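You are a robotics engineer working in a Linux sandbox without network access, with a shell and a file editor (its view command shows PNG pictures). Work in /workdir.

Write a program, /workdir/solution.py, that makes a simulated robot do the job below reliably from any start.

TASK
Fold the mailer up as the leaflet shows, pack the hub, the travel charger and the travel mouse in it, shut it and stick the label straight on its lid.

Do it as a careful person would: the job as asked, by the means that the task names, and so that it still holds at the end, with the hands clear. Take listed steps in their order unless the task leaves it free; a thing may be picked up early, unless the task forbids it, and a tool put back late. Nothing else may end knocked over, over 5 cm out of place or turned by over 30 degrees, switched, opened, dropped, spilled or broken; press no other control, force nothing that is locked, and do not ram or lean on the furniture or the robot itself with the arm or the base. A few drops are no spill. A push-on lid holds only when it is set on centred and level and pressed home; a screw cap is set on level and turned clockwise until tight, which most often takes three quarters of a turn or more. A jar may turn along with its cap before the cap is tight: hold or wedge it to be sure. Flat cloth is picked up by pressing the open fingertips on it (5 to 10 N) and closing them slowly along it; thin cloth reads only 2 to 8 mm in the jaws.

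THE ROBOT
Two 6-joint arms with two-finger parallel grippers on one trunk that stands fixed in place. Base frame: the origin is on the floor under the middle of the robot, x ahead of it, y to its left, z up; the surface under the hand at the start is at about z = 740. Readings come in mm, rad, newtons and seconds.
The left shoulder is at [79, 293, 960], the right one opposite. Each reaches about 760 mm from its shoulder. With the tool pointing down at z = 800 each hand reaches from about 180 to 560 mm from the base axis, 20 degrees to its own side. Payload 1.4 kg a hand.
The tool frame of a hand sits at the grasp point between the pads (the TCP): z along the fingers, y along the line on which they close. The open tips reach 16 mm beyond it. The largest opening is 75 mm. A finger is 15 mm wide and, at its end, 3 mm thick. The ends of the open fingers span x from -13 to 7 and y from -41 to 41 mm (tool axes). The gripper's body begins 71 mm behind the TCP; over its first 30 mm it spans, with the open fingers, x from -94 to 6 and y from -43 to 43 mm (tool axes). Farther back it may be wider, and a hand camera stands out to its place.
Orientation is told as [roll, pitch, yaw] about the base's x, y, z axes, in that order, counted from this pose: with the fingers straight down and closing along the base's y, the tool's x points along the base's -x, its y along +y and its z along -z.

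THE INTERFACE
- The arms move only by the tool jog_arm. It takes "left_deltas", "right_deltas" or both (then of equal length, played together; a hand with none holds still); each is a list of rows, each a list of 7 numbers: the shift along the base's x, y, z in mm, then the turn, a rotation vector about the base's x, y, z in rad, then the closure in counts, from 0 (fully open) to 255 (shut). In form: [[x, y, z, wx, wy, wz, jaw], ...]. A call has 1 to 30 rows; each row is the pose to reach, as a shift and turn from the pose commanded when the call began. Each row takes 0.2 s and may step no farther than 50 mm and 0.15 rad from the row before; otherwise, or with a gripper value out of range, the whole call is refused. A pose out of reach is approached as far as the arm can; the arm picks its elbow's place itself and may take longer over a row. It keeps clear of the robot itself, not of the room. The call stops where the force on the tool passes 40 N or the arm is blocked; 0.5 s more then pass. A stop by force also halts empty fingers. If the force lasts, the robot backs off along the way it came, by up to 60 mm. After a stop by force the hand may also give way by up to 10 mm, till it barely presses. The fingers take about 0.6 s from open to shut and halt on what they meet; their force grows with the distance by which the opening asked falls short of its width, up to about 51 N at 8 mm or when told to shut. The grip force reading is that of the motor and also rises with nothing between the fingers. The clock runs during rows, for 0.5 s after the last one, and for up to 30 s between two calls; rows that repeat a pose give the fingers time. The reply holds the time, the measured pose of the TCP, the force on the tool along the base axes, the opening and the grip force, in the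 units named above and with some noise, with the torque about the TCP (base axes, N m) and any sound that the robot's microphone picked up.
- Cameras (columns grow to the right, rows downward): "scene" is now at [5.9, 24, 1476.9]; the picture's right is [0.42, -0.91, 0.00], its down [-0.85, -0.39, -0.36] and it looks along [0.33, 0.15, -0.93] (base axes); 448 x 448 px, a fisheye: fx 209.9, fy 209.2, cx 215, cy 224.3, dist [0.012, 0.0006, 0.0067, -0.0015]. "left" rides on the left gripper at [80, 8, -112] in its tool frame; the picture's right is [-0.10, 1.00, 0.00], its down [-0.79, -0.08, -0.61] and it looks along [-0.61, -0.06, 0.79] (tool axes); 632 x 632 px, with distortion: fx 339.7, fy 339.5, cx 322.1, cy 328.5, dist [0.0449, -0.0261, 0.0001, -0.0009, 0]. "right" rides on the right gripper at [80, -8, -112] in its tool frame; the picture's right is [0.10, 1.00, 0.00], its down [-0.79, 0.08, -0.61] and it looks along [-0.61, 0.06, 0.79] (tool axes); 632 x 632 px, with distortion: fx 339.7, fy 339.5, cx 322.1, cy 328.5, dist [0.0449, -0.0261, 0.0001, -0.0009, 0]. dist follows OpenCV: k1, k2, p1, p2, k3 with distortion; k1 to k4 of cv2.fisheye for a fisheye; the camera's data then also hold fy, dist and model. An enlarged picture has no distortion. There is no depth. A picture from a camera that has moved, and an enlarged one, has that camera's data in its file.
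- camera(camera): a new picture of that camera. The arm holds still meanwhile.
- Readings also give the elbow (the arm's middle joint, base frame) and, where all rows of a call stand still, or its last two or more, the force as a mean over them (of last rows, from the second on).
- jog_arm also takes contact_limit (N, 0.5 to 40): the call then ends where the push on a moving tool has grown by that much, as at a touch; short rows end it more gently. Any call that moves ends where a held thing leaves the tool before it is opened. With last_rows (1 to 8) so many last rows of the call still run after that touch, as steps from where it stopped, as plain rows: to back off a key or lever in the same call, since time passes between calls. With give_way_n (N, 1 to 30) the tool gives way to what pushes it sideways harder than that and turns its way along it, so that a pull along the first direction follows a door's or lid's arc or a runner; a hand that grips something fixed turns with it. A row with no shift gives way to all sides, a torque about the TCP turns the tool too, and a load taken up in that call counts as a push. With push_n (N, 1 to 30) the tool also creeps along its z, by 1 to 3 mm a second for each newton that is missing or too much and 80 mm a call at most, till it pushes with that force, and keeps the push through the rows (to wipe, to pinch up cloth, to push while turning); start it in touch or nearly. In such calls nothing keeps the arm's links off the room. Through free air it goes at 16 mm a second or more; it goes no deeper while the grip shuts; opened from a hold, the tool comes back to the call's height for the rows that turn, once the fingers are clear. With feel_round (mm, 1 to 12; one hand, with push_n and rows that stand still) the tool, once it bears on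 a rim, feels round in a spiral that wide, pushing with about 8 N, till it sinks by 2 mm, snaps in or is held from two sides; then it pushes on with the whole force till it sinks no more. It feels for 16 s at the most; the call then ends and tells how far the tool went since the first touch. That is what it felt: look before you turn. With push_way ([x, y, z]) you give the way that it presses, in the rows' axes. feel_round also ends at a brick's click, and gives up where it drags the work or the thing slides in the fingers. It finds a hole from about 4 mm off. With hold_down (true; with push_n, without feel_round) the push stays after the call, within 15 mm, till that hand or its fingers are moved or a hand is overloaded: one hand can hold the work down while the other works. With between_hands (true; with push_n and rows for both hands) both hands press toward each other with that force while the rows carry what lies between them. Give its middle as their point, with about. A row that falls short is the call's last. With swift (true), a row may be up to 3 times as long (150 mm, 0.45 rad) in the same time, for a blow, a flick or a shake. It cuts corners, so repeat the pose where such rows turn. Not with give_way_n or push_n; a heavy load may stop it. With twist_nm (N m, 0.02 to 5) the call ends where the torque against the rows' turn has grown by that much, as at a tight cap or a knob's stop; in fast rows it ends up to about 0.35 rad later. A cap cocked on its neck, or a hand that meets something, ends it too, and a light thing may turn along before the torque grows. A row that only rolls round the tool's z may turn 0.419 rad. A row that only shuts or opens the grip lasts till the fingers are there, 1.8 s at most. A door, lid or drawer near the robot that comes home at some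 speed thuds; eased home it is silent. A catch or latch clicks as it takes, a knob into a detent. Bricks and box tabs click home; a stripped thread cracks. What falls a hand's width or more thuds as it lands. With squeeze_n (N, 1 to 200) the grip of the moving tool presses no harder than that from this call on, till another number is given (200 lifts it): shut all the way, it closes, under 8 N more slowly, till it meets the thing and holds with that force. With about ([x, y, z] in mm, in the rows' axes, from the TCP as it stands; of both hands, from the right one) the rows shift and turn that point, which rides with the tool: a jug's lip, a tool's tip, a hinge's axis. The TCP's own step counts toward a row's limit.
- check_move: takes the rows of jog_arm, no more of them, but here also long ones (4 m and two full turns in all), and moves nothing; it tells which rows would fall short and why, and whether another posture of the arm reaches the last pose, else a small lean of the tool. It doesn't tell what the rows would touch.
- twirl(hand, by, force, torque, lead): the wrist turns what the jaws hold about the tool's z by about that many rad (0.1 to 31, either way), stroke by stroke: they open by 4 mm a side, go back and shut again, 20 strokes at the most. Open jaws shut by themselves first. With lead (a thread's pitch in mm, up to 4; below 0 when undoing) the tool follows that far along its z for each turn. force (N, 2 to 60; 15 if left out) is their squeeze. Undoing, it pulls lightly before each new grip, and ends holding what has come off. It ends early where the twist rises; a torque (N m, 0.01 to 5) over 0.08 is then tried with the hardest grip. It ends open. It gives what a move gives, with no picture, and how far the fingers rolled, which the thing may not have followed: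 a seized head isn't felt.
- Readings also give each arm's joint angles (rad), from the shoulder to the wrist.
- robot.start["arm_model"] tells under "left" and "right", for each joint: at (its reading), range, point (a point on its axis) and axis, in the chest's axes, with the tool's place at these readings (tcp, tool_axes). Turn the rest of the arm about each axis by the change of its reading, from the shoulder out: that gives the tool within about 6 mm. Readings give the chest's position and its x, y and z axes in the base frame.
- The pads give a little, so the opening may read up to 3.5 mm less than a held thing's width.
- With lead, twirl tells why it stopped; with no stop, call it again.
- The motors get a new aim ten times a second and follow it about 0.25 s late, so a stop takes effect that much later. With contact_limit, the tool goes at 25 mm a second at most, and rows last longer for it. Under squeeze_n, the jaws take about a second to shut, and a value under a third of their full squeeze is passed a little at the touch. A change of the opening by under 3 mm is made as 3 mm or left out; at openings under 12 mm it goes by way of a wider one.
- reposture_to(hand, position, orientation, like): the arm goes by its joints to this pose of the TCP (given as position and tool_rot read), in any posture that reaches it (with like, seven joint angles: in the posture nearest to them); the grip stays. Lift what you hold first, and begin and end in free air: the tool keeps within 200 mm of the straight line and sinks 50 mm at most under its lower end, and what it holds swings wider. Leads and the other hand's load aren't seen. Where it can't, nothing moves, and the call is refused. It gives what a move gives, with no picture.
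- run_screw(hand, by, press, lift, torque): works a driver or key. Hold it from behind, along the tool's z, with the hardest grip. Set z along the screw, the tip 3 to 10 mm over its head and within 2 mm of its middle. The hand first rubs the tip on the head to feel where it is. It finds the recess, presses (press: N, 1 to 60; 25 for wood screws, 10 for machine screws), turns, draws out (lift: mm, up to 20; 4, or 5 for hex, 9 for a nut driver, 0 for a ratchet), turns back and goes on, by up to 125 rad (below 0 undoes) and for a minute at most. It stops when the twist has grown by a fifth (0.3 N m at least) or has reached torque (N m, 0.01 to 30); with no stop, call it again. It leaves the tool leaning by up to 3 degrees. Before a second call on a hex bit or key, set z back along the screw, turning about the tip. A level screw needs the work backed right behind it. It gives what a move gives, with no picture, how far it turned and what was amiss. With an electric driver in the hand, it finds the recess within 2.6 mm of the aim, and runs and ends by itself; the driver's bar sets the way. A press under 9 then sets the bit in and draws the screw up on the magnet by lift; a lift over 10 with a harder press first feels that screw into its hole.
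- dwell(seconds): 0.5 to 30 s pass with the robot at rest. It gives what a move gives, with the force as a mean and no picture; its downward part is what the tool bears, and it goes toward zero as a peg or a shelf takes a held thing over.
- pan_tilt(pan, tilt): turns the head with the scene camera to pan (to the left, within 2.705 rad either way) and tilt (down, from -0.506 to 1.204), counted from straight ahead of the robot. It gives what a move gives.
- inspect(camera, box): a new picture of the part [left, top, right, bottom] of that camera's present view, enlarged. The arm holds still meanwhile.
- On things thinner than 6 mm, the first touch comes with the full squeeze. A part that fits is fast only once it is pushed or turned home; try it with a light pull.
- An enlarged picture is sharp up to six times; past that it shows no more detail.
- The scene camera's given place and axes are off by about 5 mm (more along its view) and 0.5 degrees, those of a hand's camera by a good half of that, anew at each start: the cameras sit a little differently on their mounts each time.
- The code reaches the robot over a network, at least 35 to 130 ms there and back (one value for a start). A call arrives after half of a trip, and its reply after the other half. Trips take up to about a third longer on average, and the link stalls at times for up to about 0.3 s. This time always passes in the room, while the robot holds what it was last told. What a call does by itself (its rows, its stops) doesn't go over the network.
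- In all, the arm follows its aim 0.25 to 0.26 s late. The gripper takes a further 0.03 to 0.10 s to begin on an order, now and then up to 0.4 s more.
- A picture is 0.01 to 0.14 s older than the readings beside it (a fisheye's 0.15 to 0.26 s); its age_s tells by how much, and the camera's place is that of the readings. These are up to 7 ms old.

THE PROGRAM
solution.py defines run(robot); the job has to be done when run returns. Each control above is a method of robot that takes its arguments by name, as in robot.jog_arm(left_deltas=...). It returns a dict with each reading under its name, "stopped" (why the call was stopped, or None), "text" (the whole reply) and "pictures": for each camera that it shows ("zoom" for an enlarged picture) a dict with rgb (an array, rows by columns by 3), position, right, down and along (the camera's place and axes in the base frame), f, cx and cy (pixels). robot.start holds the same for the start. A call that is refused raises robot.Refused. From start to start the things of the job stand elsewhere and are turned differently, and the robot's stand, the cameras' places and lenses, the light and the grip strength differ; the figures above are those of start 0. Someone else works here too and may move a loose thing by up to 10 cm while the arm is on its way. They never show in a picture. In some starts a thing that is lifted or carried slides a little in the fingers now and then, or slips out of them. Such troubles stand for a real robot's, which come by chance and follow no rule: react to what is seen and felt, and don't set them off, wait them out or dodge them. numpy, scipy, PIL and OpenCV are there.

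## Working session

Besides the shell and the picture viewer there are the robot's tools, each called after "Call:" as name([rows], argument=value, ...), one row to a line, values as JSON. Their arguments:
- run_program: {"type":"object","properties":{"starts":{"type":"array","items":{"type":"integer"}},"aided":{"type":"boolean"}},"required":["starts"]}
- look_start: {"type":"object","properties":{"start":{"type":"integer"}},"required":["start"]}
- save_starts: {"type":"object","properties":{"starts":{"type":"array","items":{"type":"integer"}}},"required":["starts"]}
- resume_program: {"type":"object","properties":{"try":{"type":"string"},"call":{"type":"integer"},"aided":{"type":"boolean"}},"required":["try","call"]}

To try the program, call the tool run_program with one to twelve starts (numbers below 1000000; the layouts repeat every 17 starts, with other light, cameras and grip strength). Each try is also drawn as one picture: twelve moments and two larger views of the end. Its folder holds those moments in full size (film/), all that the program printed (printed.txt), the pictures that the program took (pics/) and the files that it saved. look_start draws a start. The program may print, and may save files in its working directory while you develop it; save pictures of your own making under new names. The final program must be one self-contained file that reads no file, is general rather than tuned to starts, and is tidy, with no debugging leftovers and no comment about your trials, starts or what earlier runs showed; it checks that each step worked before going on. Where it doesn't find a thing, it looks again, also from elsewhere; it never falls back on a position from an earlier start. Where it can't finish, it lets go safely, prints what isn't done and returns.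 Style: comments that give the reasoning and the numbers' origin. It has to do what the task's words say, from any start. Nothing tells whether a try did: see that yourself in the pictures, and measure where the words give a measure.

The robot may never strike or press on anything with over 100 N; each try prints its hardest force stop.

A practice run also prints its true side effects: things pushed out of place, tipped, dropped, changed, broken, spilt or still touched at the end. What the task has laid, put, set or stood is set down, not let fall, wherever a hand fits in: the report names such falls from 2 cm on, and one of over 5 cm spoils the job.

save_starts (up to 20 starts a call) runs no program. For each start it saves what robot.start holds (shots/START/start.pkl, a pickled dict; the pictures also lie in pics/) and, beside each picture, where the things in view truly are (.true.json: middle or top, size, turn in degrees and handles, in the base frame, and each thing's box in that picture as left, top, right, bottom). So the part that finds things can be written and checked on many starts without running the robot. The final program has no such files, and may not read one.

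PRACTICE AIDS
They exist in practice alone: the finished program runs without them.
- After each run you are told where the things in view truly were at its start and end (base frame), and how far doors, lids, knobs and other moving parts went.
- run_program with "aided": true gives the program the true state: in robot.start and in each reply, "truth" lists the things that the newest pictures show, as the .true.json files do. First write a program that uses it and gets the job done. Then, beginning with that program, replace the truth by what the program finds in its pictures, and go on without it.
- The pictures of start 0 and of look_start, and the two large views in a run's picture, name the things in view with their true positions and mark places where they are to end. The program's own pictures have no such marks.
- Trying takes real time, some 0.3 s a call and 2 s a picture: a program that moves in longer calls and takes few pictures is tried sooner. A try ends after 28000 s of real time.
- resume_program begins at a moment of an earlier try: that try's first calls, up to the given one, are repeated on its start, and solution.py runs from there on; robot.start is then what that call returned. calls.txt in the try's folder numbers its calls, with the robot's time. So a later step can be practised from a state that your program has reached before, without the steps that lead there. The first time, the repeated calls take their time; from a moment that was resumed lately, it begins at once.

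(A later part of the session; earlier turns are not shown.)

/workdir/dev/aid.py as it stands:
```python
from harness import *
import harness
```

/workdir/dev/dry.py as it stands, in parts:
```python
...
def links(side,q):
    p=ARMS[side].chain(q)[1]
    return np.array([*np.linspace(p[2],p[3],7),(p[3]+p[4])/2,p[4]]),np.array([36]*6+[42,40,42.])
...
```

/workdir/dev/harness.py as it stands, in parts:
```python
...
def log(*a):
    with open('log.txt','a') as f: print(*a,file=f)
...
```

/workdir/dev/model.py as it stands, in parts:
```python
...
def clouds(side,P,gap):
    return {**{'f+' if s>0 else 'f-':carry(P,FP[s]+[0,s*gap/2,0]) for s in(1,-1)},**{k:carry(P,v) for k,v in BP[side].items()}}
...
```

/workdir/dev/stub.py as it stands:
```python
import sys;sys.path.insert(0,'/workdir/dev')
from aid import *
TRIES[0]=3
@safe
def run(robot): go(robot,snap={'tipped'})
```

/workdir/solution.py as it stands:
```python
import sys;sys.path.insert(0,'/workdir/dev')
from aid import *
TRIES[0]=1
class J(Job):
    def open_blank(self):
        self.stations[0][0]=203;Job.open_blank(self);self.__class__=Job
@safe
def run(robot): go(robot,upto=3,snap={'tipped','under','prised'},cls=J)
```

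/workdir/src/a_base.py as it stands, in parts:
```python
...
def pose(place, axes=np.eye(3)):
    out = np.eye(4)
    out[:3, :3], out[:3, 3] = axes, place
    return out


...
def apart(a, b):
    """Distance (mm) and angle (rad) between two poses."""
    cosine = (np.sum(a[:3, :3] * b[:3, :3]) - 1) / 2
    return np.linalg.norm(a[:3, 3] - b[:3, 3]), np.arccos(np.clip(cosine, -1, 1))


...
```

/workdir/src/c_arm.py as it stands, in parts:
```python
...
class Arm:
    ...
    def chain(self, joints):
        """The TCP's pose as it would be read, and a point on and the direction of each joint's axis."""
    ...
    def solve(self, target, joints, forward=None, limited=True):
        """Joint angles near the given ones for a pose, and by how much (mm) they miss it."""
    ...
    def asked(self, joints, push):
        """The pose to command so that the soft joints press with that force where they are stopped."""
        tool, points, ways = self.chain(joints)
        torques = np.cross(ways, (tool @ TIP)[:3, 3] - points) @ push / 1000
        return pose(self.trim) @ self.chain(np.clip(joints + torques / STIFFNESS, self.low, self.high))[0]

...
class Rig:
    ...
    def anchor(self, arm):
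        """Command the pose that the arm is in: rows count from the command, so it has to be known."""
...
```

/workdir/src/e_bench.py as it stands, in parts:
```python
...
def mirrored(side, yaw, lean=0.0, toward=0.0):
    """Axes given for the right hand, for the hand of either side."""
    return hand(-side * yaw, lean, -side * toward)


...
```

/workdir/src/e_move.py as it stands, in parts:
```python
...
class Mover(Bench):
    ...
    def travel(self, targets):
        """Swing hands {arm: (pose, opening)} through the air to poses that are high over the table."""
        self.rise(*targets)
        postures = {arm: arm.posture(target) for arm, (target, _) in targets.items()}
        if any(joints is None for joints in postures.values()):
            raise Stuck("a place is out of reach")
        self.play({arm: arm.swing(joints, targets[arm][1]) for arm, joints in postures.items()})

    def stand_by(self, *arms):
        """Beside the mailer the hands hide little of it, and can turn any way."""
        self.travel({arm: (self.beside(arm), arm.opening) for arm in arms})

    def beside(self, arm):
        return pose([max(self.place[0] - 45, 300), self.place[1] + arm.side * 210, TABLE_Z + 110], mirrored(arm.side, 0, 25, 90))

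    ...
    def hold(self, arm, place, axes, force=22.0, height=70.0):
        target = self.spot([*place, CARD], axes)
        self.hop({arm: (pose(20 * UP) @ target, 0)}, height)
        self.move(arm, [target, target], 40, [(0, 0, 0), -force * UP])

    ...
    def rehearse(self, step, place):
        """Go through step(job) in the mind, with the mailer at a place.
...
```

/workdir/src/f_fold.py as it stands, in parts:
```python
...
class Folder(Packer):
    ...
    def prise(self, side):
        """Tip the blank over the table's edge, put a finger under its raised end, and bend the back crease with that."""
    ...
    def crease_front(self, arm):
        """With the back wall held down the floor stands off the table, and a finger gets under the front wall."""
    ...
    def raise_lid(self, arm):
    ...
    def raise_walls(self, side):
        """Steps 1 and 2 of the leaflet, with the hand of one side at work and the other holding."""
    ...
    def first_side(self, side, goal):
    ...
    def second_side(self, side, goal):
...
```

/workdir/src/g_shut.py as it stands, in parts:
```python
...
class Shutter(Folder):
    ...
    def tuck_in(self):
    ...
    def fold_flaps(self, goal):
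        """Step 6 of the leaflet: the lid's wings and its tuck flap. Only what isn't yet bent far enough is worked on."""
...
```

```bash
cd /workdir && cat src/e_bench.py src/h_label.py
```

```text
# ---------------------------------------------------------------- looking round

# (yaw, lean, toward) of the right hand for its pictures of the blank; the left one mirrors them.
# They span the postures in which the hands then work.
GAUGE_VIEWS = [(20, 10, 40), (-45, 20, 40), (-20, 35, 90), (45, 40, 80), (95, 30, 100), (135, 15, 60),
               (80, 30, 10), (10, 35, 0)]


def mirrored(side, yaw, lean=0.0, toward=0.0):
    """Axes given for the right hand, for the hand of either side."""
    return hand(-side * yaw, lean, -side * toward)


class Bench(Rig):
    """Gauging the arms, and keeping track of what lies where."""

    def __init__(self, robot):
        super().__init__(robot)
        self.place = None               # x, y and heading of the mailer
        self.folds = {}                 # the angle of each of its panels
        self.things = {}                # x, y and heading of the goods and of the label
        self.ground = None              # the table's colour to the head camera
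        self.edge = None                # x of its front edge
        self.spots = None               # the places on it where a loose thing can lie
        self.heights = None             # map of what stands on it and has to stay

    @property
    def box(self):
        return on_table(*self.place)

    def park(self, *arms):
        self.rise(*arms)
        self.play({arm: arm.swing(PARKED, FULL_OPENING) for arm in arms})

    def rise(self, *arms, height=100.0):
        """Lift hands over the things on the table; those that are far out come nearer as they rise."""
        plans = {}
        for arm in arms:
            lack, way = TABLE_Z + height - arm.aim[2, 3], (arm.points[0] - arm.aim[:3, 3]) * [1, 1, 0]
            for nearer in (0, 0.4, 1) if lack > 5 else ():
                target = pose(lack * (UP + nearer * unit(way))) @ arm.aim
                if arm.solve(target, arm.goal)[1] < 1:
                    plans[arm] = arm.along([target], 180)
                    break
        if plans:
            self.play(plans)

    def overview(self):
        return self.look(grid(MAP_X[[15, -1]], MAP_Y[[15, -5]], TABLE_Z).reshape(-1, 3))

    def look_at_blank(self):
        return self.look(carry(self.box, np.c_[OUTLINE * 1.1, np.zeros(len(OUTLINE))]))

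    def gauge_head(self):
        """Find the blank, and correct the head camera's height and tilt so that it lies flat on the table."""
        self.place, seen = spot_blank(self.overview())
        if seen < 0.6:
            return False
        picture = self.look_at_blank()

        def head(x):
            return pose(picture.told[:3, 3] + x[3] * UP, turn([x[4], x[5], 0]) @ picture.told[:3, :3])
        fit = fit_outline(picture, lambda x: invert(on_table(*(self.place + x[:3]))) @ head(x),
                          [20, 20, 5, 8, 0.01, 0.01], (14, 8, 4, 3, 3))
        if fit is not None:
            self.place, self.head.frame = self.place + fit[0][:3], head(fit[0])
        return fit is not None

    def find_blank(self):
        """Measure where the flat blank lies now, and return how far that is from where it was."""
        before = self.place
        for anew in (False, True, True):
            if anew:
                self.park(*self.arms.values())
                place, seen = spot_blank(self.overview())
                self.place = place if seen > 0.4 else before
            picture = self.look_at_blank()
            fit = fit_outline(picture, lambda x: invert(on_table(*(self.place + x))) @ picture.frame,
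                              [30, 30, 10], (20, 12, 6, 3, 3))
            if fit is not None:
                self.place = self.place + fit[0]
                return np.linalg.norm(shift(before, self.place) * [1, 1, 3])
        raise Stuck("the blank can't be found")

    def show_blank(self, arm):
        """Show the blank to a hand's camera from several sides."""
        middle = carry(self.box, [50, 0, 0])
        for view in GAUGE_VIEWS:
            axes = mirrored(arm.side, *view)
            # The fingers leave the picture free around 20 degrees off the tool's axis.
            sight = axes @ [-sin(20), 0, cos(20)]
            place = middle - 320 * sight - axes @ arm.camera_seat()[:3, 3]
            place = np.clip(place, [230, -300, TABLE_Z + 130], [520, 300, TABLE_Z + 220])
            home = np.r_[arm.points[0, :2] + [250, -arm.side * 150], place[2]]
            for share in (0, 0.25, 0.5, 0.75):
                joints = arm.posture(pose(place + share * (home - place), axes))
                if joints is not None:
                    plan = arm.swing(joints, FULL_OPENING)
                    self.play({arm: plan + plan[-1:] * 3})
                    sight_blank(arm, self.look_from(arm), self.box)
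                    break


    def gauge(self):
        for arm in self.arms.values():
            self.anchor(arm)
        self.park(*self.arms.values())
        for tilt in (1.1, 1.0, 1.2):
            self.aim_head(tilt=tilt)
            if self.gauge_head():
                break
        else:
            raise Stuck("the blank can't be found")
        for arm in self.arms.values():
            for _ in range(3):
                arm.sightings, arm.errors = [], USUAL.copy()
                self.show_blank(arm)
                self.park(arm)
                # If the blank was moved meanwhile, the pictures don't belong together.
                if self.find_blank() < 2 and len(arm.sightings) >= 6:
                    break
            else:
                raise Stuck(f"the {arm.name} arm can't be gauged")

    def measure_edge(self):
        """The robot's own plate hides a near edge from the head, so the hand that will work there looks."""
        arm = self.arms[RIGHT]
        for y in (-150, -250, -50):
            plan = arm.swing(arm.posture(pose([330, y, TABLE_Z + 130], hand(80, 10, 0))), FULL_OPENING)
            self.play({arm: plan + plan[-1:] * 3})
            self.edge = find_edge(self.look_from(arm))
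            if self.edge is not None:
                return self.park(arm)
        raise Stuck("the table's edge can't be found")

    def tiles(self):
        return [self.look(grid([x - 150, x + 150], [y - 170, y + 170], TABLE_Z).reshape(-1, 3))
                for x in (330, 600) for y in (390, 130, -130, -420)]

    def seek(self, name, pictures=None):
        """Find a thing anywhere on the table. Parked arms hide its ends, so they then swing farther out."""
        best = (0.0, None)
        for swung in (0.0, -0.6, 0.4):
            if swung or pictures is None:
                self.rise(*self.arms.values())
                self.play({arm: arm.swing(PARKED + [swung, 0, 0, 0, 0, 0]) for arm in self.arms.values()})
                pictures = self.tiles()
            spots = self.spots[name == "label"]
            for other, place in self.things.items():
                if other != name:
                    spots = spots[np.linalg.norm(spots - place[:2], axis=1) > (70 if other == "label" else 30)]
            best = max([best] + [find_thing(picture, self.ground, LOOKS[name], spots) for picture in pictures],
                       key=lambda found: found[0])
            if best[0] > SURE:
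                break
        if best[0] < LIKELY:
            raise Stuck(f"the {name} can't be found")
        self.things[name] = best[1]
        trace(self, "seek", name, best)

    def chart(self):
        """Find the label and the goods, and map what else stands on the table."""
        pictures, free = self.tiles(), patch(placed(self.place, OUTLINE))
        self.ground, bare = map_table(pictures, free)
        free |= bare
        points = grid(MAP_X, MAP_Y, TABLE_Z)[..., :2]
        reach = np.min([np.linalg.norm(points - arm.points[0, :2], axis=-1) for arm in self.arms.values()], 0)
        # Goods have mostly table round them, unlike the drawings on the leaflet and the print on the label.
        ring = disc(76) - np.pad(disc(60), 4)
        around = cv2.filter2D(np.float32(free), -1, ring / ring.sum())
        self.spots = points[(around > 0.45) & (reach < 620)], points[reach < 680]
        for name in ("label",) + GOODS[::-1]:
            self.seek(name, pictures)
        eye = self.head.frame[:3, 3]
        for name in GOODS:
            foot = footprint(name, self.things[name], 8)
            hidden = eye[:2] + (foot - eye[:2]) * (1 + GOODS_HEIGHT / (eye[2] - TABLE_Z))
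            free |= patch(foot) | patch(hidden)
        free[MAP_X < max(self.edge + 12, 200)] = 1      # up to 200 the robot's plate hides the table
        fixed = cv2.morphologyEx(1 - free, cv2.MORPH_OPEN, disc(12))
        _, parts, stats, _ = cv2.connectedComponentsWithStats(fixed)
        small = stats[parts, cv2.CC_STAT_AREA] * CELL ** 2 < 100 ** 2
        self.heights = np.maximum(fixed * np.where(small, LOW, TALL), TALL * patch(placed(self.things["label"], FEEDER)))

    def heights_but(self, name=None):
        """The map of heights with the goods in it but one, a little widened."""
        heights = self.heights
        for other in set(GOODS) & set(self.things) - {name}:
            heights = np.maximum(heights, (GOODS_HEIGHT + 5) * patch(footprint(other, self.things[other])))
        return cv2.dilate(heights, disc(4))

    def locate(self):
        """Look for the mailer in the shape that it has by now; returns how far it has moved."""
        if not self.folds:
            return self.find_blank()
        if self.folds["back"] < 75:
            return self.survey(*(name for name in ("floor", "back") if name in self.folds))
        unlatched = [("outer", side) for side in SIDES if 0 < self.folds.get(("inner", side), 0) < 90]
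        return self.survey("lid", *unlatched)

    def survey(self, *loose):
        """Measure the mailer's place, and the angles of the panels named; returns how far it has moved."""
        before, folds = self.place, self.folds
        for margin in (40, 160, 40, 40):
            frames = panel_frames(self.box, folds)
            corners = np.concatenate([carry(frames[name], np.pad(PANELS[name][3], ((0, 0), (0, 1)))) for name in PANELS])
            picture = self.look(np.r_[corners + [margin, margin, 0], corners - [margin, margin, 0]])
            brown = brownness(picture, self.ground, self.edge, self.arms.values())
            last, (self.place, self.folds, covered) = self.place, fit_mailer(picture, brown, self.place, folds, loose)
            trace(self, "survey", picture, loose, covered)
            # The label covers a third of what is seen of the shut box.
            if margin < 100 and covered > 0.55 and np.linalg.norm(shift(last, self.place) * [1, 1, 3]) < 25:
                return np.linalg.norm(shift(before, self.place) * [1, 1, 2])
        raise Stuck("the mailer isn't to be seen as it should be")


# ---------------------------------------------------------------- the label
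# Its frame lies under its middle, with x from its free lip toward the feeder's back.

LABEL_X = 45.5                      # half of its length along x
LIP = -15.0                         # from here forward it stands out from the feeder, and here it bends
FLAP = LABEL_X - LIP                # the part beyond that line
CORNER = 41.0                       # from its middle to the fingers, which then lie just within its side
FEEDER_Z, LID_Z = 75.0, 57.5
LABEL_Y = -21.0                     # the leaflet draws it this far right of the lid's middle
# A way to hold the lip: the corner (the fingers' slanting edges point away from the label), the turn of
# the hand within the plane of its pads, the lean of that plane from upright, and how far the
# fingertips are from the line on which the label bends.
Grip = namedtuple("Grip", "corner skew lean short")
LEANS = (55, 50, 45, 40)            # a flatter hand bends the lip less, but takes more room before the robot
LABEL_GRIPS = sorted((Grip(corner, skew, lean, 15.0) for corner in SIDES for skew in range(-30, 46, 15) for lean in LEANS),
                     key=lambda grip: 10 * (grip.corner != LEFT) + abs(grip.skew) - 4 * grip.lean)
LABEL_STATIONS = np.mgrid[355:416:20, -50:71:40, 0:46:15].reshape(3, -1).T.astype(float)
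PRESSING = mirrored(LEFT, 70, 35, 105)      # axes of the hand that presses it on


def pinch(grip, x, y, z, roll=0.0, opening=0.0):
    """The pose, in the label's frame, of a hand whose lower fingertip is at a place; y counts toward its corner."""
    return pose(np.array([x, grip.corner * y, z]) + opening / 2 * np.array([cos(grip.lean), 0, sin(grip.lean)]),
                about([1, 0, 0], grip.corner * roll) @ about([0, -1, 0], grip.lean) @ hand(90 * grip.corner, grip.skew, 90))


def outline_in(picture, brown, plane, places, rim, out):
    """Of places (x, y, turn) in a plane, the one at which a rim best has paper within it and card outside.

    Returns it with a score that is 1 where that is so all along the rim."""
    def card(step):
        points = placed(places, rim + step * out)
        return np.nan_to_num(picture.sample(brown, carry(plane, np.dstack([points, 0 * points[..., 0]])))).mean(1)
    scores = (card(1) + card(3) - card(-1) - card(-3)) / 4
    return places[scores.argmax()], scores.max()


class Labeller(Shutter):
    def peel(self, grip):
        """Lift the lip's corner with the lower finger, pinch it, and peel the label off from that corner."""
        arm = self.arms[RIGHT]

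        def at(x, y, z, roll=0.0, opening=0.0):
            return on_table(*self.things["label"]) @ pinch(grip, x, y, FEEDER_Z + z, roll, opening)
        self.travel({arm: (at(-70, CORNER, 50, 0, 26), FULL_OPENING)})
        self.move(arm, [at(-65, CORNER, 25, 0, 26)] * 2)
        self.expect(self.sight(arm, "label") < 20, "the label isn't where it was")
        self.move(arm, [at(-65, CORNER, 25, 0, 26), at(-62, CORNER, -9, 0, 26)], 100, opening=26)
        self.settle(arm)
        self.move(arm, [at(-38, CORNER, -9, 0, 26), at(-33, CORNER, 2, 0, 20), at(-28, CORNER, 8, 0, 6)], 40, opening=[26, 20, 6])
        x, z = LIP - grip.short * sin(grip.lean), grip.short * cos(grip.lean)
        # Jaws that shut hard at once jerk the paper taut; jaws that stay loose let the peeling turn it.
        self.move(arm, [at(x, CORNER, z)] * 2, opening=0, squeeze_n=7)
        self.move(arm, [arm.aim] * 5, squeeze_n=30)
        trace(self, "pinched", arm)
        # The corner rises on an arc toward the opposite one, so that the glue lets go bit by bit.
        self.move(arm, [at(x + ahead, y, z + up, roll) for up, ahead, y, roll in [
            (8, 2, 41, 5), (18, 5, 38, 10), (30, 8, 32, 14), (42, 10, 24, 17), (56, 12, 15, 17), (75, 12, 5, 12),
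            (100, 10, 0, 0)]], 40)
        trace(self, "peeled", arm)

    def over_lid(self, grip, slope, above=0.0):
        """The pose of the hand for which a label that slopes so has its far edge at, or above, its place on the lid."""
        return self.box @ pose([LABEL_X, LABEL_Y, LID_Z + above]) @ pinch(
            grip, -FLAP * cos(slope) - grip.short * sin(grip.lean), CORNER, FLAP * sin(slope) + grip.short * cos(grip.lean))

    def slip(self, grip, slope):
        """How far the label that hangs 20 mm over the lid has slid out of the jaws, and turned in them; None if unseen.

        The other hand's camera faces it squarely, so that its sagging doesn't show as either."""
        self.rest()
        picture = self.look_from(self.arms[LEFT])
        brown = brownness(picture, table_colour(picture, placed(self.place, rectangle(-90, 90, -200, 150))))
        plane = self.box @ pose([LABEL_X, LABEL_Y, LID_Z + 20], about([0, 1, 0], slope))
        (out, _, turned), score = outline_in(picture, brown, plane, np.mgrid[-18:18:0.5, :1, -20:20:0.5].reshape(3, -1).T,
                                             np.outer(np.arange(-36, 37, 3), [0, 1]), np.array([1, 0]))
        trace(self, "slip", picture, out, turned, score)
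        return (out - grip.corner * CORNER * sin(turned), turned) if score > 0.5 else None

    def lay(self, grip):
        """Lay the label down. It sticks where it first touches, so it is set straight while it still hangs free."""
        arm, slope = self.arms[RIGHT], 102 - grip.lean      # it sags by 12 degrees from the plane of the pads
        self.travel({arm: (self.over_lid(grip, slope, 70), 0)})
        self.stroke(self.arms[LEFT], [((75, 30, 135), mirrored(LEFT, 130, 25, 115))], 150)
        for _ in range(4):
            self.move(arm, [self.over_lid(grip, slope, 20)], 60)
            self.settle(arm)
            slip = self.slip(grip, slope)
            # Paper reads 0.2 to 0.4 mm in the jaws.
            self.expect(slip or arm.gap > 0.1, "the label hasn't come off its feeder")
            out, turned = slip or (0, 0)
            grip = grip._replace(short=grip.short + out, skew=grip.skew - turned)
            if abs(out) < 3 and abs(turned) < 2:
                break
        # On an arc round the far edge's place each corner comes down at that place, however much it sags.
        self.move(arm, [self.over_lid(grip, slope + 20, 15)], 60)
        self.move(arm, [self.over_lid(grip, lower) for lower in np.linspace(slope + 20, 7, 7)], 30)
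        trace(self, "laid", arm)

    def label_on_lid(self):
        """The label's place in the mailer's frame, or None if it isn't seen on the lid."""
        picture = self.look(carry(self.box, grid([-90, 90], [-130, 130], LID_Z)).reshape(-1, 3))
        brown, lid = brownness(picture, self.ground), self.box @ pose(LID_Z * UP)
        out = np.repeat([(1, 0), (-1, 0), (0, 1), (0, -1)], 9, 0)
        rim = (out + out[:, ::-1] * np.tile(np.linspace(-0.8, 0.8, 9), 4)[:, None]) * np.divide(LOOKS["label"][:2], 2)
        place, around = np.array([0, LABEL_Y, 0]), np.mgrid[-10:11, -10:11, -10:11].reshape(3, -1).T
        for step in (2.5, 0.3):
            place, score = outline_in(picture, brown, lid, place + step * around, rim, out)
        trace(self, "label", picture, place, score)
        return place if score > 0.45 else None

    def pin(self):
        """Hold the label down with the other hand while the fingers are drawn out from under its corner."""
        arm, pinner = self.arms[RIGHT], self.arms[LEFT]
        self.stroke(pinner, [((25, LABEL_Y, LID_Z + above), PRESSING) for above in (32, 10)], 150)
        self.settle(pinner)
        self.stroke(pinner, [((25, LABEL_Y, LID_Z), PRESSING)], 30, -3 * UP)
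        self.move(arm, [arm.aim] * 3 + [arm.aim @ pose([0, 0, -30])], 40, opening=9, squeeze_n=200)
        trace(self, "out", arm, pinner)
        self.move(arm, [pose(self.box[:3, :3] @ [25, -140, 20]) @ arm.aim, self.beside(arm)], 150)
        self.unhold(pinner)

    def press_on(self):
        """Dab the label on all over, from its middle out; a wiping finger would drag it."""
        arm = self.arms[LEFT]
        for x, ys in ((0, (0, -20, -41, 20, 41)), (30, range(41, -42, -20)), (-28, range(-41, 42, 20))):
            for y in ys:
                # The lip is still bent up from the jaws, so the finger comes down on it from higher.
                dab = [((x, LABEL_Y + y, LID_Z + z), PRESSING) for z in (22 if x < 0 else 10, 0, 0, 10)]
                self.stroke(arm, dab, 100, np.outer([0, 0, -6, 0], UP))
        self.let_go(arm, 0, (0, 50, 30))
        trace(self, "stuck")

    def label_grip(self):
        """The plainest grip in which the label can be peeled and laid, and where the box has to stand for it."""
        for grip in LABEL_GRIPS:
            with suppress(Stuck):
                if self.rehearse(lambda job: job.peel(grip), self.place)[0] < 60:
                    cost, place, _ = self.station(lambda job: (job.lay(grip), job.pin(), job.press_on()), BOX_SHAPE,
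                                                  self.place, np.r_[[self.place], LABEL_STATIONS])
                    if cost < 300:
                        return grip, place
        raise Stuck("the label is out of reach")

    def turn_box(self, goal):
        """Drag the shut box to a place by its lid."""
        for _ in range(3):
            if np.any(abs(shift(self.place, goal)) > [10, 12, 4]):
                self.drag(goal, np.array([(0, 75), (0, -75)]), LID_Z)
                self.survey()

    def stick_label(self):
        """Step 8 of the leaflet."""
        self.park(*self.arms.values())
        self.survey()
        grip = None
        if self.label_on_lid() is None:
            self.seek("label")
            grip, place = self.label_grip()
            trace(self, "note", grip, place)
            self.turn_box(place)
        self.stand_by(self.arms[LEFT])
        if grip:
            self.peel(grip)
            self.lay(grip)
            self.pin()
        self.press_on()
        self.park(*self.arms.values())
        self.survey()
        place = self.label_on_lid()
        self.expect(place is not None and abs(place[2]) < 5, "the label isn't straight on the lid")
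```

```bash
cd /workdir && cat dev/dry.py dev/ed.py dev/logs.sh dev/l.sh dev/maps.py; ls runs | tail -20
```

```text
"""kinematic dry run of the job code with clearance checks"""
import harness
from model import *
def links(side,q):
    p=ARMS[side].chain(q)[1]
    return np.array([*np.linspace(p[2],p[3],7),(p[3]+p[4])/2,p[4]]),np.array([36]*6+[42,40,42.])
def arm_gap(qs,gaps):
    C={s:np.vstack([v[::3] for v in clouds(s,ARMS[s].tip_at(qs[s]),gaps[s]).values()]) for s in SIDES};S={s:links(s,qs[s]) for s in SIDES}
    T={s:cKDTree(C[s]) for s in SIDES}
    d=[T[1].query(C[-1])[0].min()]+[(T[-s].query(S[s][0])[0]-S[s][1]).min() for s in SIDES]
    d.append((np.linalg.norm(S[1][0][:,None]-S[-1][0],axis=-1)-S[1][1][:,None]-S[-1][1]).min())
    return min(d)
def where():
    f=sys._getframe()
    while f and (f.f_code.co_name in('where','play','move','lead','stroke','hop','hold','travel','rise') or '/src/' not in f.f_code.co_filename): f=f.f_back
    return f'{f.f_code.co_name}:{f.f_lineno}' if f else ''
def make(cls):
    class Dry(cls):
        edge=250.
        def __init__(s,place,folds={}):
            class R: start=START;n=0;truth=[]
            cls.__init__(s,R());s.place=np.array(place,float);s.folds=dict(folds);s.steps=[];s.where=[]
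            for a in s.arms.values(): a.joints=a.goal=a.posture(pose([330,a.side*200,900],hand()))
        def play(s,plans,**o):
            for i in range(max(map(len,plans.values()))):
                for a,p in plans.items(): a.goal,a.push,a.opening=p[min(i,len(p)-1)];a.joints=a.goal;a.gap=a.opening
                s.where.append(where());s.steps.append(({k:a.goal for k,a in s.arms.items()},{k:a.opening for k,a in s.arms.items()},s.box,dict(s.folds)))
            return 'click click'
        def settle(s,*a):pass
        def rest(s,*a):pass
        def survey(s,*a,**k):pass
        def expect(s,*a): pass
        def allows(s,*a): return True
        def sight(s,*a): return 0
        def holds(s,*a): return True
        def report(s,tag,skip=(),lim=3):
            m={}
            def put(k,v,i):
                if v<m.get(k,(1e9,))[0]: m[k]=(v,i)
            last={}
            for i,(qs,gaps,box,folds) in enumerate(s.steps):
                put('ARMS',arm_gap(qs,gaps)-40,i);fr=panel_frames(box,folds)
                for k in SIDES:
                    if last.get(k) is qs[k]: continue
                    last[k]=qs[k];t='L' if k>0 else 'R'
                    mm=np.minimum(qs[k]-ARMS[k].low,ARMS[k].high-qs[k]);put(f'{t}j{mm.argmin()+1}',np.degrees(mm.min())-8,i)
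                    w=ARMS[k].chain(qs[k])[1];put(t+'reach',515-np.linalg.norm(w[3]-w[1])-20,i)
                    p=np.vstack(list(clouds(k,ARMS[k].tip_at(qs[k]),gaps[k]).values()))
                    put(t+'PLATE',np.maximum(p[:,0]-158,np.maximum(p[:,2]-855,790-p[:,2])).min()-25,i)
                    put(t+'/table',p[:,2].min()-TABLE_Z,i)
                    for n,F in fr.items():
                        if n not in skip and carry(F,np.r_[PANELS[n][3].mean(0),0])[2]>TABLE_Z+3:
                            d,_,d2,_=pdist(F,n,p);put(f'{t}/{pname(n)}',d.min() if d.min()>-1.2 else d2[d<0].min(),i)
            add={'ARMS':40,'PLATE':25,'reach':20}
            print(tag,f'({len(s.steps)} steps):',' '.join(f"{k}={v+add.get(k.lstrip('LR'),8 if k[1]=='j' else 0):.0f}@{i}" for k,(v,i) in m.items() if v<lim));s.old=s.steps;s.steps=[]
        def pic(s,i,folds=None,**kw):
            qs,gaps,box,f=s.old[i];return draw(box,{**f,**(folds or {})},{k:(ARMS[k].tip_at(qs[k]),gaps[k]) for k in SIDES},text=str(i),**kw)
    return Dry
harness.state=lambda *a:None
harness.snap=lambda *a,**k:None
harness.fine=lambda *a:None
harness.trace=lambda *a:None
def sub(p,a,b,n=1):
    p='/workdir/src/'+p+'.py' if '/' not in p else p
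    s=open(p).read();assert a in s,(p,a);open(p,'w').write(s.replace(a,b) if n==0 else s.replace(a,b,n))
def redef(p,name,new):
    """replace a whole def (method or function)"""
    import re
    p='/workdir/src/'+p+'.py';s=open(p).read();m=re.search(r'^( *)def '+name+r'\(.*\n(?:(?:\1 +.*)?\n)*',s,re.M);assert m,name
    body=m[0].rstrip('\n');open(p,'w').write(s[:m.start()]+new.strip('\n')+(m[0][len(body):] if new.strip() else '')+s[m.end():])
#!/bin/bash
# logs.sh RUN [grep pattern]
cd /workdir; for r in $(ls -dv runs/$1*); do echo "== $r"; cat $r/log.txt | grep -v CHECKPOINT | grep -E "${2:-.}" | if [ -n "$Q" ]; then sed -E 's/ ([LR][FB]e|[LR][iot])=[-0-9]+//g'; else cat; fi | tr -s ' ' | cut -c1-${W:-230} | tail -${T:-1000}; done; date
#!/bin/bash
# l.sh RUNDIR from to  (call numbers)
awk -v a=$2 -v b=$3 '{ if (match($0,/^ *(\[|# )[0-9]+/)) {s=substr($0,RSTART,RLENGTH);gsub(/[^0-9]/,"",s);n=s+0} if (n>=a&&n<=b) print }' /workdir/runs/$1/log.txt | grep -vE "CHECK${X:+|$X}" | sed -E "s/ (${H:-[LR][FB]e|[LR][iotw]})=[-0-9]+//g; s/\(the readings.*one//" | tr -s ' ' | cut -c1-${W:-190}
from model import *
def job(s,run='*',n='*'):
    f=sorted(glob.glob(f'/workdir/ck/{run}_start{s}_{n}_*.pkl'),key=os.path.getmtime)[-1];return pickle.load(open(f,'rb'))[0]
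def px(p): return np.int32(np.c_[cells(p)[::-1]])
def mapim(j,extra=(),needed=None):
    im=np.dstack([230-j.heights*2]*3).astype('u1').copy();im[MAP_X<j.edge]=(150,120,120)
    if needed is not None: im[...,0][needed>0]//=2
    cv2.fillPoly(im,[px(placed(j.place,OUTLINE))],(90,150,200))
    for n,p in j.things.items(): cv2.fillPoly(im,[px(footprint(n,p))],(200,80,0) if n!='label' else (255,255,255))
    for p in extra: cv2.polylines(im,[px(p)],True,(0,0,200))
    return im[::-1,::-1].copy()
if __name__=='__main__':
    sheet([cv2.resize(mapim(job(s,sys.argv[1])),None,fx=1.3,fy=1.3) for s in sys.argv[2:]],3)
086_start3
086_start9
087_start11
088_start12
089_start12
090_start55
090_start56
090_start59
090_start60
090_start61
090_start63
090_start64
090_start65
090_start66
090_start67
091_start66
092_start66
093_start59
094_start63
095_start63
```

```bash
cd /workdir && cp dev/stub.py solution.py; for s in 59 56; do grep -E "note|trouble|other arm" runs/090_start$s/log.txt | cut -c1-330 | head -8; done; sed -n 1,60p dev/model.py | cut -c1-220; cat dev/t25.py
```

```text
[92] note -1 -1 (220.00,[241.5 -10.    0. ]) (65.00,[355. -10.  -5.]) (124.00,[375.  50.   5.]) (65.00,[355. -10.  -5.]) (15.00,[355. -10.  -5.])
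   # 209 right hand out of reach, approached as far as the arm can: row 12 (row 12: the arm would meet the other arm; short by 11.0 mm and 0.0 rad)
   # 212 right hand out of reach, approached as far as the arm can: row 6 (row 6: the arm would meet the other arm; short by 10.0 mm and 0.07 rad)
   # 213 right hand out of reach, approached as far as the arm can: row 1 (row 1: the arm would meet the other arm; short by 11.0 mm and 0.07 rad)
   # 214 right hand out of reach, approached as far as the arm can: row 1 (row 1: the arm would meet the other arm; short by 11.0 mm and 0.07 rad)
   # 215 right hand out of reach, approached as far as the arm can: row 1 (row 1: the arm would meet the other arm; short by 11.0 mm and 0.07 rad)
   # 216 right hand out of reach, approached as far as the arm can: row 1 (row 1: the arm would meet the other arm; short by 10.0 mm and 0.07 rad)
   # 217 right hand out of reach, approached as far as the arm can: row 1 (row 1: the arm would meet the other arm; short by 11.0 mm and 0.07 rad)
[109] note -1 -1 (235.00,[231.5 -10.    0. ]) (465.00,[345.  50.   0.]) (325.00,[345. -90.  -5.]) (50.00,[355. -10.   0.]) (0.00,[355. -10.   0.])
   # 351 right hand out of reach, approached as far as the arm can: row 12 (row 12: the arm would meet the other arm; short by 11.0 mm and 0.0 rad)
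[426] trouble the side wall's tabs didn't click: box 353,-101,743 h-5 TILT 1 B=86 F~76 RBe=88 RFe=8 Rw=22 lid=5 | l off [ 3.7  2.4 -2.5] F [2 2 8] g2.3 | r off [ 0.9  1.6 -2.3] F [ 2  2 -1] g43.5
[440] trouble the left hand can't reach [408. -27. 782.]: box 349,-110,742 h-5 B=82 F=76 LFe=-16 lid=6 | l off [-1.2  0.6 -2.4] F [2 0 0] g2.3 | r off [ 1.2  1.2 -1.2] F [ 0  0 -1] g74.5
"""design-time geometry: hand shape, clearances, drawings"""
import sys;sys.path.insert(0,'/workdir/dev')
from harness import *
from scipy.spatial import ConvexHull,cKDTree
import functools
def boxv(x0,x1,y0,y1,z0,z1): return np.array([[x,y,z] for x in(x0,x1) for y in(y0,y1) for z in(z0,z1)],float)
def cyl(c,r,z0,z1): return np.array([[c[0]+r*cos(a),c[1]+r*sin(a),z] for a in range(0,360,30) for z in(z0,z1)])
SECT=[(0,-5,3),(-26,-30,9.5),(-47,-52,19),(-66,-93,24),(-82,-93,24)]
def finger(s):
    return [np.array([[x,s*y,z] for z,x0,t in (a,b) for x in(x0,6) for y in(0,t)],float) for a,b in zip(SECT,SECT[1:])]
def body(side):
    return {'rail':boxv(-82,-3,-43,43,-102,-82),'motor':cyl((-44,0),30,-165,-100),'plug':boxv(-92,-70,-12,12,-135,-108),'cam':boxv(72,102,8*side-12,8*side+12,-154,-124),
            'stalk':np.r_[boxv(-20,-19,-4,4,-135,-125),boxv(75,76,8*side-4,8*side+4,-144,-134)],'j6':cyl((-44,0),34,-235,-165)}
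def surf(v,d):
    h=ConvexHull(v);o=[v]
    for t in h.simplices:
        a,b,c=v[t];n=int(max(np.linalg.norm(b-a),np.linalg.norm(c-a),np.linalg.norm(c-b))/d)+1
        i,k=np.mgrid[:n+1,:n+1];m=i+k<=n;o.append(a+np.outer(i[m],b-a)/n+np.outer(k[m],c-a)/n)
    p=np.vstack(o);return p[np.unique((p/(d*.7)).round(),axis=0,return_index=True)[1]]
FP={s:np.vstack([surf(v,d) for v,d in zip(finger(s),(1.5,2.5,3,4))]) for s in(1,-1)}
BP={s:{k:surf(v,5) for k,v in body(s).items()} for s in(1,-1)}
def pieces(side,P,gap):
    return [carry(P,v+[0,s*gap/2,0]) for s in(1,-1) for v in finger(s)]+[carry(P,v) for v in body(side).values()]
def clouds(side,P,gap):
    return {**{'f+' if s>0 else 'f-':carry(P,FP[s]+[0,s*gap/2,0]) for s in(1,-1)},**{k:carry(P,v) for k,v in BP[side].items()}}
def pname(n): return n if isinstance(n,str) else ('L' if n[1]>0 else 'R')+n[0].replace('front ','F').replace('back ','B')
def pdist(F,name,pts):
    c=PANELS[name][3];q=carry(invert(F),pts);e=unit(np.roll(c,-1,0)-c);n=np.c_[e[:,1],-e[:,0]]
    d2=(q[:,:2]@n.T-(c*n).sum(1)).max(1);dz=abs(q[:,2]-CARD/2)-CARD/2
    return np.where((d2>0)&(dz>0),np.hypot(d2,dz),np.maximum(d2,dz)),q,d2,dz
START=pickle.load(open('/workdir/shots/1/start.pkl','rb'));ARMS={s:Arm(START,s) for s in SIDES}
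def clear(box,folds,hands,edge=None,lim=6):
    """hands {side:(P,gap)} -> text of near things"""
    fr=panel_frames(box,folds);o=[];C={s:clouds(s,*h) for s,h in hands.items()}
    for s,cl in C.items():
        t='L' if s>0 else 'R';q=ARMS[s].posture(hands[s][0])
        if q is None:o.append(t+':NOREACH')
        else:
            m=np.minimum(q-ARMS[s].low,ARMS[s].high-q)
            if m.min()<.15:o.append(f'{t}:j{m.argmin()+1} {m.min():.2f}')
        for k,p in cl.items():
            for n,F in fr.items():
                d,qq,d2,dz=pdist(F,n,p)
                if d.min()<lim:
                    i=d.argmin()
                    if d[i]<-1.2: o.append(f'{t}{k}/{pname(n)} CUT{-d2[d<0].min():.0f}')
                    else:o.append(f'{t}{k}/{pname(n)} {d[i]:.0f}')
            d=p[:,2]-TABLE_Z if edge is None else np.maximum(p[:,2]-TABLE_Z,edge-p[:,0])
            if d.min()<lim:o.append(f'{t}{k}/table {d.min():.0f}')
            d=np.maximum(p[:,0]-158,np.maximum(p[:,2]-855,790-p[:,2]))
            if d.min()<20:o.append(f'{t}{k}/PLATE {d.min():.0f}')
    if len(C)==2:
        best=min((cKDTree(a).query(b)[0].min(),k,m) for k,a in C[1].items() for m,b in C[-1].items())
        if best[0]<25:o.append(f'HANDS {best[1]}/{best[2]} {best[0]:.0f}')
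    return '; '.join(o)
def prism(F,n):
    c=PANELS[n][3];return carry(F,np.r_[np.c_[c,0*c[:,0]],np.c_[c,0*c[:,0]+CARD]])
def draw(box,folds,hands,az=0,el=30,size=380,span=420,c=(0,0,50),edge=None,text=''):
    """z-buffered orthographic view looking along bearing az, down by el"""
    al=np.array([cos(az)*cos(el),sin(az)*cos(el),-sin(el)]);r=np.array([sin(az),-cos(az),0]);dn=np.cross(al,r)
from maps import *
import harness
harness.trace=lambda j,t,*a: None if 'play' in j.__dict__ else print('  ',*map(fmt,a),end='')
ims=[]
for s in sys.argv[2:]:
    j=job(s,'079') if int(s)<9 else job(s,'08[68]',56);j.__class__=Job;j.robot=type('R',(),{'check_move':lambda s,**k:{'text':''}})();t=time.time();print(s,end='');need=j.plan();print(' %.0fs'%(time.time()-t));ex=[placed(p,OUTLINE) for p in j.route(j.place,j.stations[0])];old=dict(j.things)
    p=j.place;j.place=j.stations[0];print('   edge',j.edge,'side',j.prise_side,'lever',j.lever(j.arms[-j.prise_side])[0]);j.place=p
    for n in GOODS[::-1]:
        p=j.things[n];c=j.choose_grasp(n,p,True)[0]
        if np.any(need&patch(footprint(n,p))) or c>=30:
            g=j.choose_grasp(n,p,False);j.things[n]=j.free_spot(n,g[1],g[3],need);ex.append(footprint(n,j.things[n]));print('     ',n,c,g[0],g[1].name,g[3:],j.things[n])
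    j.things=old;ims.append(cv2.resize(mapim(j,ex,need),None,fx=1.3,fy=1.3))
sheet(ims,3,sys.argv[1])
```

```bash
cd /workdir && ls ck | grep -E "^090" | sed -E 's/_t.*//' | tr '\n' ' ' | cut -c1-1500; cat > dev/t50.py <<'EOF'
from maps import *
from dry import links
import harness
harness.trace=lambda *a:None
def gap(qs,gaps):
    C={s:clouds(s,ARMS[s].chain(qs[s])[0]@TIP,gaps[s]) for s in SIDES};S={s:links(s,qs[s]) for s in SIDES}
    T={s:{k:cKDTree(v[::3]) for k,v in C[s].items()} for s in SIDES}
    d=[(T[1][a].query(C[-1][b][::3])[0].min(),'L'+a,'R'+b) for a in C[1] for b in C[-1]]
    d+=[((T[-s][a].query(S[s][0])[0]-S[s][1]).min(),'link',a) for s in SIDES for a in C[-s]]
    d.append(((np.linalg.norm(S[1][0][:,None]-S[-1][0],axis=-1)-S[1][1][:,None]-S[-1][1]).min(),'link','link'))
    return min(d)
def check(j,step,place):
    c,p,m=j.rehearse(step,place);o=[]
    for i,mo in enumerate(m):
        qs={s:j.arms[s].solve(j.arms[s].asked(*mo[s][:2]),mo[s][0],lambda q:j.arms[s].chain(q)[0])[0] for s in SIDES}
        if apart(*(j.arms[s].chain(qs[s])[0] for s in SIDES))[0]<230:
            g=gap(qs,{s:mo[s][2] for s in SIDES});o.append((round(g[0]),i,*g[1:]))
    loc=[o[k] for k in range(len(o)) if all(o[k][0]<=x[0] for x in o[max(0,k-3):k+4]) and all(o[k][0]<x[0] for x in o[max(0,k-3):k])]
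    return round(c),[x for x in loc if x[0]<45]
if __name__=='__main__':
  for s in sys.argv[1:]:
    f=sorted(glob.glob(f'/workdir/ck/090_start{s}_*'),key=lambda f:float(f.split('_t')[-1][:-4]))[2];j=pickle.load(open(f,'rb'))[0];j.__class__=Job
    print(s,j.wall_side,j.stations[1],check(j,lambda t:t.raise_walls(j.wall_side),j.stations[1]))
EOF
cd dev; python t50.py 55 56 59 60 61 64 65 66 67
```

```text
090_start55_126 090_start55_177 090_start55_224 090_start55_265 090_start55_301 090_start55_302 090_start55_329 090_start55_357 090_start55_386 090_start55_432 090_start55_455 090_start55_56 090_start56_163 090_start56_321 090_start56_381 090_start56_65 090_start59_120 090_start59_193 090_start59_292 090_start59_333 090_start59_366 090_start59_367 090_start59_393 090_start59_422 090_start59_451 090_start59_498 090_start59_520 090_start59_56 090_start60_142 090_start60_204 090_start60_254 090_start60_294 090_start60_331 090_start60_341 090_start60_367 090_start60_396 090_start60_424 090_start60_470 090_start60_493 090_start60_56 090_start61_103 090_start61_178 090_start61_225 090_start61_266 090_start61_300 090_start61_301 090_start61_330 090_start61_358 090_start61_385 090_start61_430 090_start61_453 090_start61_507 090_start61_56 090_start63_179 090_start63_56 090_start64_165 090_start64_217 090_start64_265 090_start64_306 090_start64_340 090_start64_341 090_start64_369 090_start64_397 090_start64_425 090_start64_473 090_start64_496 090_start64_56 090_start64_577 090_start65_155 090_start65_200 090_start65_271 090_start65_312 090_start65_348 090_start65_349 090_start65_376 090_start65_404 090_start65_431 090_start65_480 090_start65_503 090_start65_56 090_start66_141 090_start66_230 090_start66_291 090_start66_332 090_start66_366 090_start66_378 090_start66_405 090_start66_433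 090_start66_459 090_start66_506 090_start66_529 090_start66_56 090_start67_115 090_start67_163 090_s
55 1 [355.   0.   0.] (0, [(37, 71, 'link', 'link'), (38, 83, 'link', 'link'), (42, 126, 'link', 'link'), (41, 130, 'link', 'link')])
56 -1 [345.  50.   0.] (0, [(42, 71, 'link', 'link'), (37, 84, 'Lrail', 'Rf-'), (40, 122, 'link', 'link')])
59 -1 [355. -10.  -5.] (0, [(38, 71, 'link', 'link'), (44, 122, 'link', 'link'), (43, 127, 'link', 'link')])
60 -1 [365.  20.   5.] (0, [])
61 -1 [355. -10.   0.] (0, [(42, 71, 'link', 'link'), (40, 84, 'Lrail', 'Rf-')])
64 1 [355.   0.   0.] (27, [(35, 71, 'link', 'link'), (37, 113, 'link', 'f+'), (42, 122, 'link', 'link'), (39, 131, 'link', 'link')])
65 -1 [355. -30.   0.] (0, [(44, 84, 'Lrail', 'Rf-')])
66 -1 [355. -20.   0.] (0, [(44, 71, 'link', 'link'), (44, 83, 'link', 'link')])
67 1 [355. -10.   0.] (0, [(43, 71, 'link', 'link'), (34, 84, 'Lf+', 'Rrail')])
```

```bash
cd /workdir && cat > dev/oracle.py <<'EOF'
import sys;sys.path.insert(0,'/workdir/dev')
from harness import *
import harness
harness.trace=lambda *a:None
def load(s,run='090',k=2):
    f=sorted(glob.glob(f'/workdir/ck/{run}_start{s}_*'),key=lambda f:float(f.split('_t')[-1][:-4]));f=f[min(k,len(f)-1)];j=pickle.load(open(f,'rb'))[0];j.__class__=Job;return j
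def margins(me,j,step,place,shifts=(0,8,16,24,32)):
    c,p,m=j.rehearse(step,place)
    if m is None: return 'noreach'
    S=[{s:(j.arms[s].asked(*mo[s][:2]),mo[s][2]) for s in SIDES} for mo in m]
    idx=[i for i,st in enumerate(S) if apart(st[1][0],st[-1][0])[0]<260];res={}
    for sh in shifts[::-1]:
        bad=[]
        for k in range(0,len(idx),25):
            ii=[0]+idx[k:k+25]
            rows={a.name+'_deltas':[a.row(pose([0,-s*sh/2*(n>0),0])@S[i][s][0],S[i][s][1]) for n,i in enumerate(ii)] for s,a in me.arms.items()}
            t=me.robot.check_move(**rows)['text']
            for x in re.findall(r"row ([\d, ]+)\(.*other arm",t): bad+=[ii[int(r)-1] for r in x.split(',')]
        idx=sorted(set(bad)-{0})
        for i in idx: res[i]=sh
    o=[];last=None
    for i in sorted(res):
        if last is not None and i-last<=2: o[-1].append((res[i],i))
        else: o.append([(res[i],i)])
        last=i
    return f'c{c:.0f} n{len(m)} '+' '.join(f'{g[0][1]}-{g[-1][1]}:{min(g)[0]}@{min(g)[1]}' for g in o)
EOF
cat > solution.py <<'EOF'
import sys;sys.path.insert(0,'/workdir/dev')
from oracle import *
def run(robot):
    me=Job(robot)
    for a in me.arms.values(): me.anchor(a)
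    me.place=USUAL_PLACE;me.travel({a:(pose(60*UP)@me.beside(a),75) for a in me.arms.values()})
    for s in (55,56,59,61,64,66,67):
        j=load(s);log(s,'walls',j.wall_side,j.stations[1],margins(me,j,lambda t:t.raise_walls(j.wall_side),j.stations[1]))
        j=load(s,k=3);log('   first',j.first,j.stations[2],margins(me,j,lambda t:t.first_side(j.first,t.place),j.stations[2]))
        log('   second',j.stations[3],margins(me,j,lambda t:t.second_side(-j.first,t.place),j.stations[3]))
        log('   flaps',j.stations[4],margins(me,j,lambda t:t.fold_flaps(t.place),j.stations[4]))
        log('   tuck',margins(me,j,lambda t:t.tuck_in(),j.stations[4]))
        j=load(s,k=1);log('   prise',margins(me,j,lambda t:t.prise(j.prise_side),j.stations[0]))
EOF
```

```text
(no output)
```

Call:
run_program(starts=[1], aided=true)

```text
start 1: the program ran to its end; ended at 34 s after 200 calls; force stops 0; side effects: none; picture: runs/096_start1/film.png
truly, at the start (base frame, mm): mailer middle [419.0, 37.0, 741.0], turned -91.0 degrees; hub middle [558.0, 265.0, 748.0], turned -106.0 degrees; mailer inside top [423.0, 37.0, 743.0], turned -91.0 degrees; travel charger middle [346.0, -248.0, 751.0], turned -26.0 degrees; travel mouse middle [473.0, 427.0, 752.0], turned -119.0 degrees; label middle [657.0, -173.0, 815.0], turned -52.0 degrees; mailer right front ear middle [333.0, -86.0, 741.0], turned to -0.0 degrees (shut 90.0, open 0.0); mailer right wall top middle [416.0, -127.0, 741.0], turned to 0.0 degrees (shut 90.0, open 0.0); mailer right outer wall middle [417.0, -95.0, 741.0], turned to -0.0 degrees (shut 90.0, open 0.0); mailer right inner wall middle [416.0, -158.0, 741.0], turned to 0.0 degrees (shut 90.0, open 0.0); mailer left front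 ear middle [337.0, 163.0, 741.0], turned to -0.0 degrees (shut 90.0, open 0.0); mailer front wall middle [334.0, 39.0, 741.0], turned to 0.0 degrees (shut 90.0, open 0.0); mailer left outer wall middle [421.0, 169.0, 741.0], turned to -0.0 degrees (shut 90.0, open 0.0); mailer left wall top middle [421.0, 201.0, 741.0], turned to 0.0 degrees (shut 90.0, open 0.0); mailer left inner wall middle [421.0, 232.0, 741.0], turned to 0.0 degrees (shut 90.0, open 0.0); mailer right back ear middle [500.0, -89.0, 741.0], turned to 0.0 degrees (shut 90.0, open 0.0)
truly, at the end (base frame, mm): mailer middle [419.0, 37.0, 741.0], turned -91.0 degrees; hub middle [558.0, 265.0, 748.0], turned -106.0 degrees; mailer inside top [423.0, 37.0, 743.0], turned -91.0 degrees; travel charger middle [346.0, -248.0, 751.0], turned -26.0 degrees; travel mouse middle [473.0, 427.0, 752.0], turned -119.0 degrees; label middle [657.0, -173.0, 815.0], turned -52.0 degrees; mailer left front ear middle [337.0, 163.0, 741.0], turned to -0.0 degrees (shut 90.0, open 0.0); mailer left wall top middle [421.0, 201.0, 741.0], turned to 0.0 degrees (shut 90.0, open 0.0); mailer left inner wall middle [421.0, 232.0, 741.0], turned to 0.0 degrees (shut 90.0, open 0.0); mailer left outer wall middle [421.0, 169.0, 741.0], turned to -0.0 degrees (shut 90.0, open 0.0); mailer right inner wall middle [416.0, -158.0, 741.0], turned to 0.0 degrees (shut 90.0, open 0.0); mailer right front ear middle [333.0, -86.0, 741.0], turned to -0.0 degrees (shut 90.0, open 0.0); mailer right wall top middle [416.0, -127.0, 741.0], turned to 0.0 degrees (shut 90.0, open 0.0); mailer right outer wall middle [417.0, -95.0, 741.0], turned to -0.0 degrees (shut 90.0, open 0.0); mailer front wall middle [334.0, 39.0, 741.0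], turned to 0.0 degrees (shut 90.0, open 0.0); mailer left back ear middle [504.0, 161.0, 741.0], turned to 0.0 degrees (shut 90.0, open 0.0)
truly, parts that move: mailer right front ear turns from 90 (shut) to 0 (open) degrees: -0 at the start, -0 to -0 on the way, -0 at the end; mailer right wall top turns from 90 (shut) to 0 (open) degrees: 0 at the start, 0 to 0 on the way, 0 at the end; mailer right outer wall turns from 90 (shut) to 0 (open) degrees: -0 at the start, -0 to -0 on the way, -0 at the end; mailer right inner wall turns from 90 (shut) to 0 (open) degrees: 0 at the start, 0 to 0 on the way, 0 at the end; mailer left front ear turns from 90 (shut) to 0 (open) degrees: -0 at the start, -0 to -0 on the way, -0 at the end; mailer front wall turns from 90 (shut) to 0 (open) degrees: 0 at the start, 0 to 0 on the way, 0 at the end; mailer left outer wall turns from 90 (shut) to 0 (open) degrees: -0 at the start, -0 to -0 on the way, -0 at the end; mailer left wall top turns from 90 (shut) to 0 (open) degrees: 0 at the start, 0 to 0 on the way, 0 at the end
```

```bash
cd /workdir && cat runs/096*/log.txt
```

```text
55 walls 1 [355.   0.   0.] c0 n250 49-58:8@51 68-82:16@68 99-99:16@99 122-134:32@122
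   first -1 [385. 110.   0.] c0 n215 
   second [355. -10.   0.] c0 n188 139-142:24@140
   flaps [355. -10.   0.] c0 n233 
   tuck c0 n103 
   prise c0 n80 
56 walls -1 [345.  50.   0.] c0 n249 48-61:0@51 71-71:24@71 99-99:0@99 110-115:16@110 121-133:24@121
   first -1 [345. -90.  -5.] c155 n214 
   second [355. -10.   0.] c0 n188 140-140:32@140
   flaps [355. -10.   0.] c0 n233 
   tuck c0 n103 
   prise c0 n77 
59 walls -1 [355. -10.  -5.] c0 n250 48-58:0@51 94-102:0@94 108-133:8@109
   first -1 [375.  50.   5.] c0 n215 
   second [355. -10.  -5.] c0 n185 
   flaps [355. -10.  -5.] c0 n231 
   tuck c0 n106 
   prise c0 n77 
61 walls -1 [355. -10.   0.] c0 n250 50-59:16@51 69-72:32@69 83-83:32@83 99-99:32@99
   first 1 [345. -10.   0.] c23 n215 
   second [345. -10.   0.] c0 n188 140-141:32@140
   flaps [345. -10.   0.] c0 n232 
   tuck c0 n102 
   prise c0 n81 
64 walls 1 [355.   0.   0.] c27 n249 49-56:8@51 69-72:8@69 99-99:8@99 109-116:16@109 119-132:16@119
   first 1 [355.   0.   0.] c0 n215 
   second [355.   0.   0.] c0 n188 139-142:24@139
   flaps [355.   0.   0.] c0 n233 
   tuck c0 n103 
   prise c0 n79 
66 walls -1 [355. -20.   0.] c0 n250 49-58:24@50 98-100:24@99
   first 1 [355. -10.  -5.] c11 n215 
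   second [355. -10.  -5.] c0 n188 140-141:16@140
   flaps [355. -10.  10.] c0 n232 
   tuck c0 n102 
   prise c0 n77 
67 walls 1 [355. -10.   0.] c0 n250 50-59:16@51 68-73:24@71 77-84:32@77
   first 1 [365. -30.  -5.] c18 n215 
   second [355.   0.   0.] c0 n188 140-141:24@140
   flaps [355.   0.   0.] c0 n233 
   tuck c0 n103 
   prise c0 n82 
```

```bash
cd /workdir && cat > solution.py <<'EOF'
import sys;sys.path.insert(0,'/workdir/dev')
from oracle import *
def walls(t,side,y,yaw,lean,tow,f=22):
    arm, holder = t.arms[side], t.arms[-side]
    t.stand_by(holder, arm)
    t.hold(holder, (95, -side * y), mirrored(-side, yaw, lean, tow), f,height=50)
    t.crease_front(arm);t.raise_lid(arm)
def run(robot):
    me=Job(robot)
    for a in me.arms.values(): me.anchor(a)
    me.place=USUAL_PLACE;me.travel({a:(pose(60*UP)@me.beside(a),75) for a in me.arms.values()})
    for s in (56,59,64):
        j=load(s)
        for o in [(30,60,45,110),(45,60,45,110),(30,60,52,110),(30,75,45,110),(30,45,45,110),(30,60,45,100),(30,60,45,120),(30,75,45,120)]:
            log(s,o,margins(me,j,lambda t:walls(t,j.wall_side,*o),j.stations[1]))
EOF
```

```text
(no output)
```

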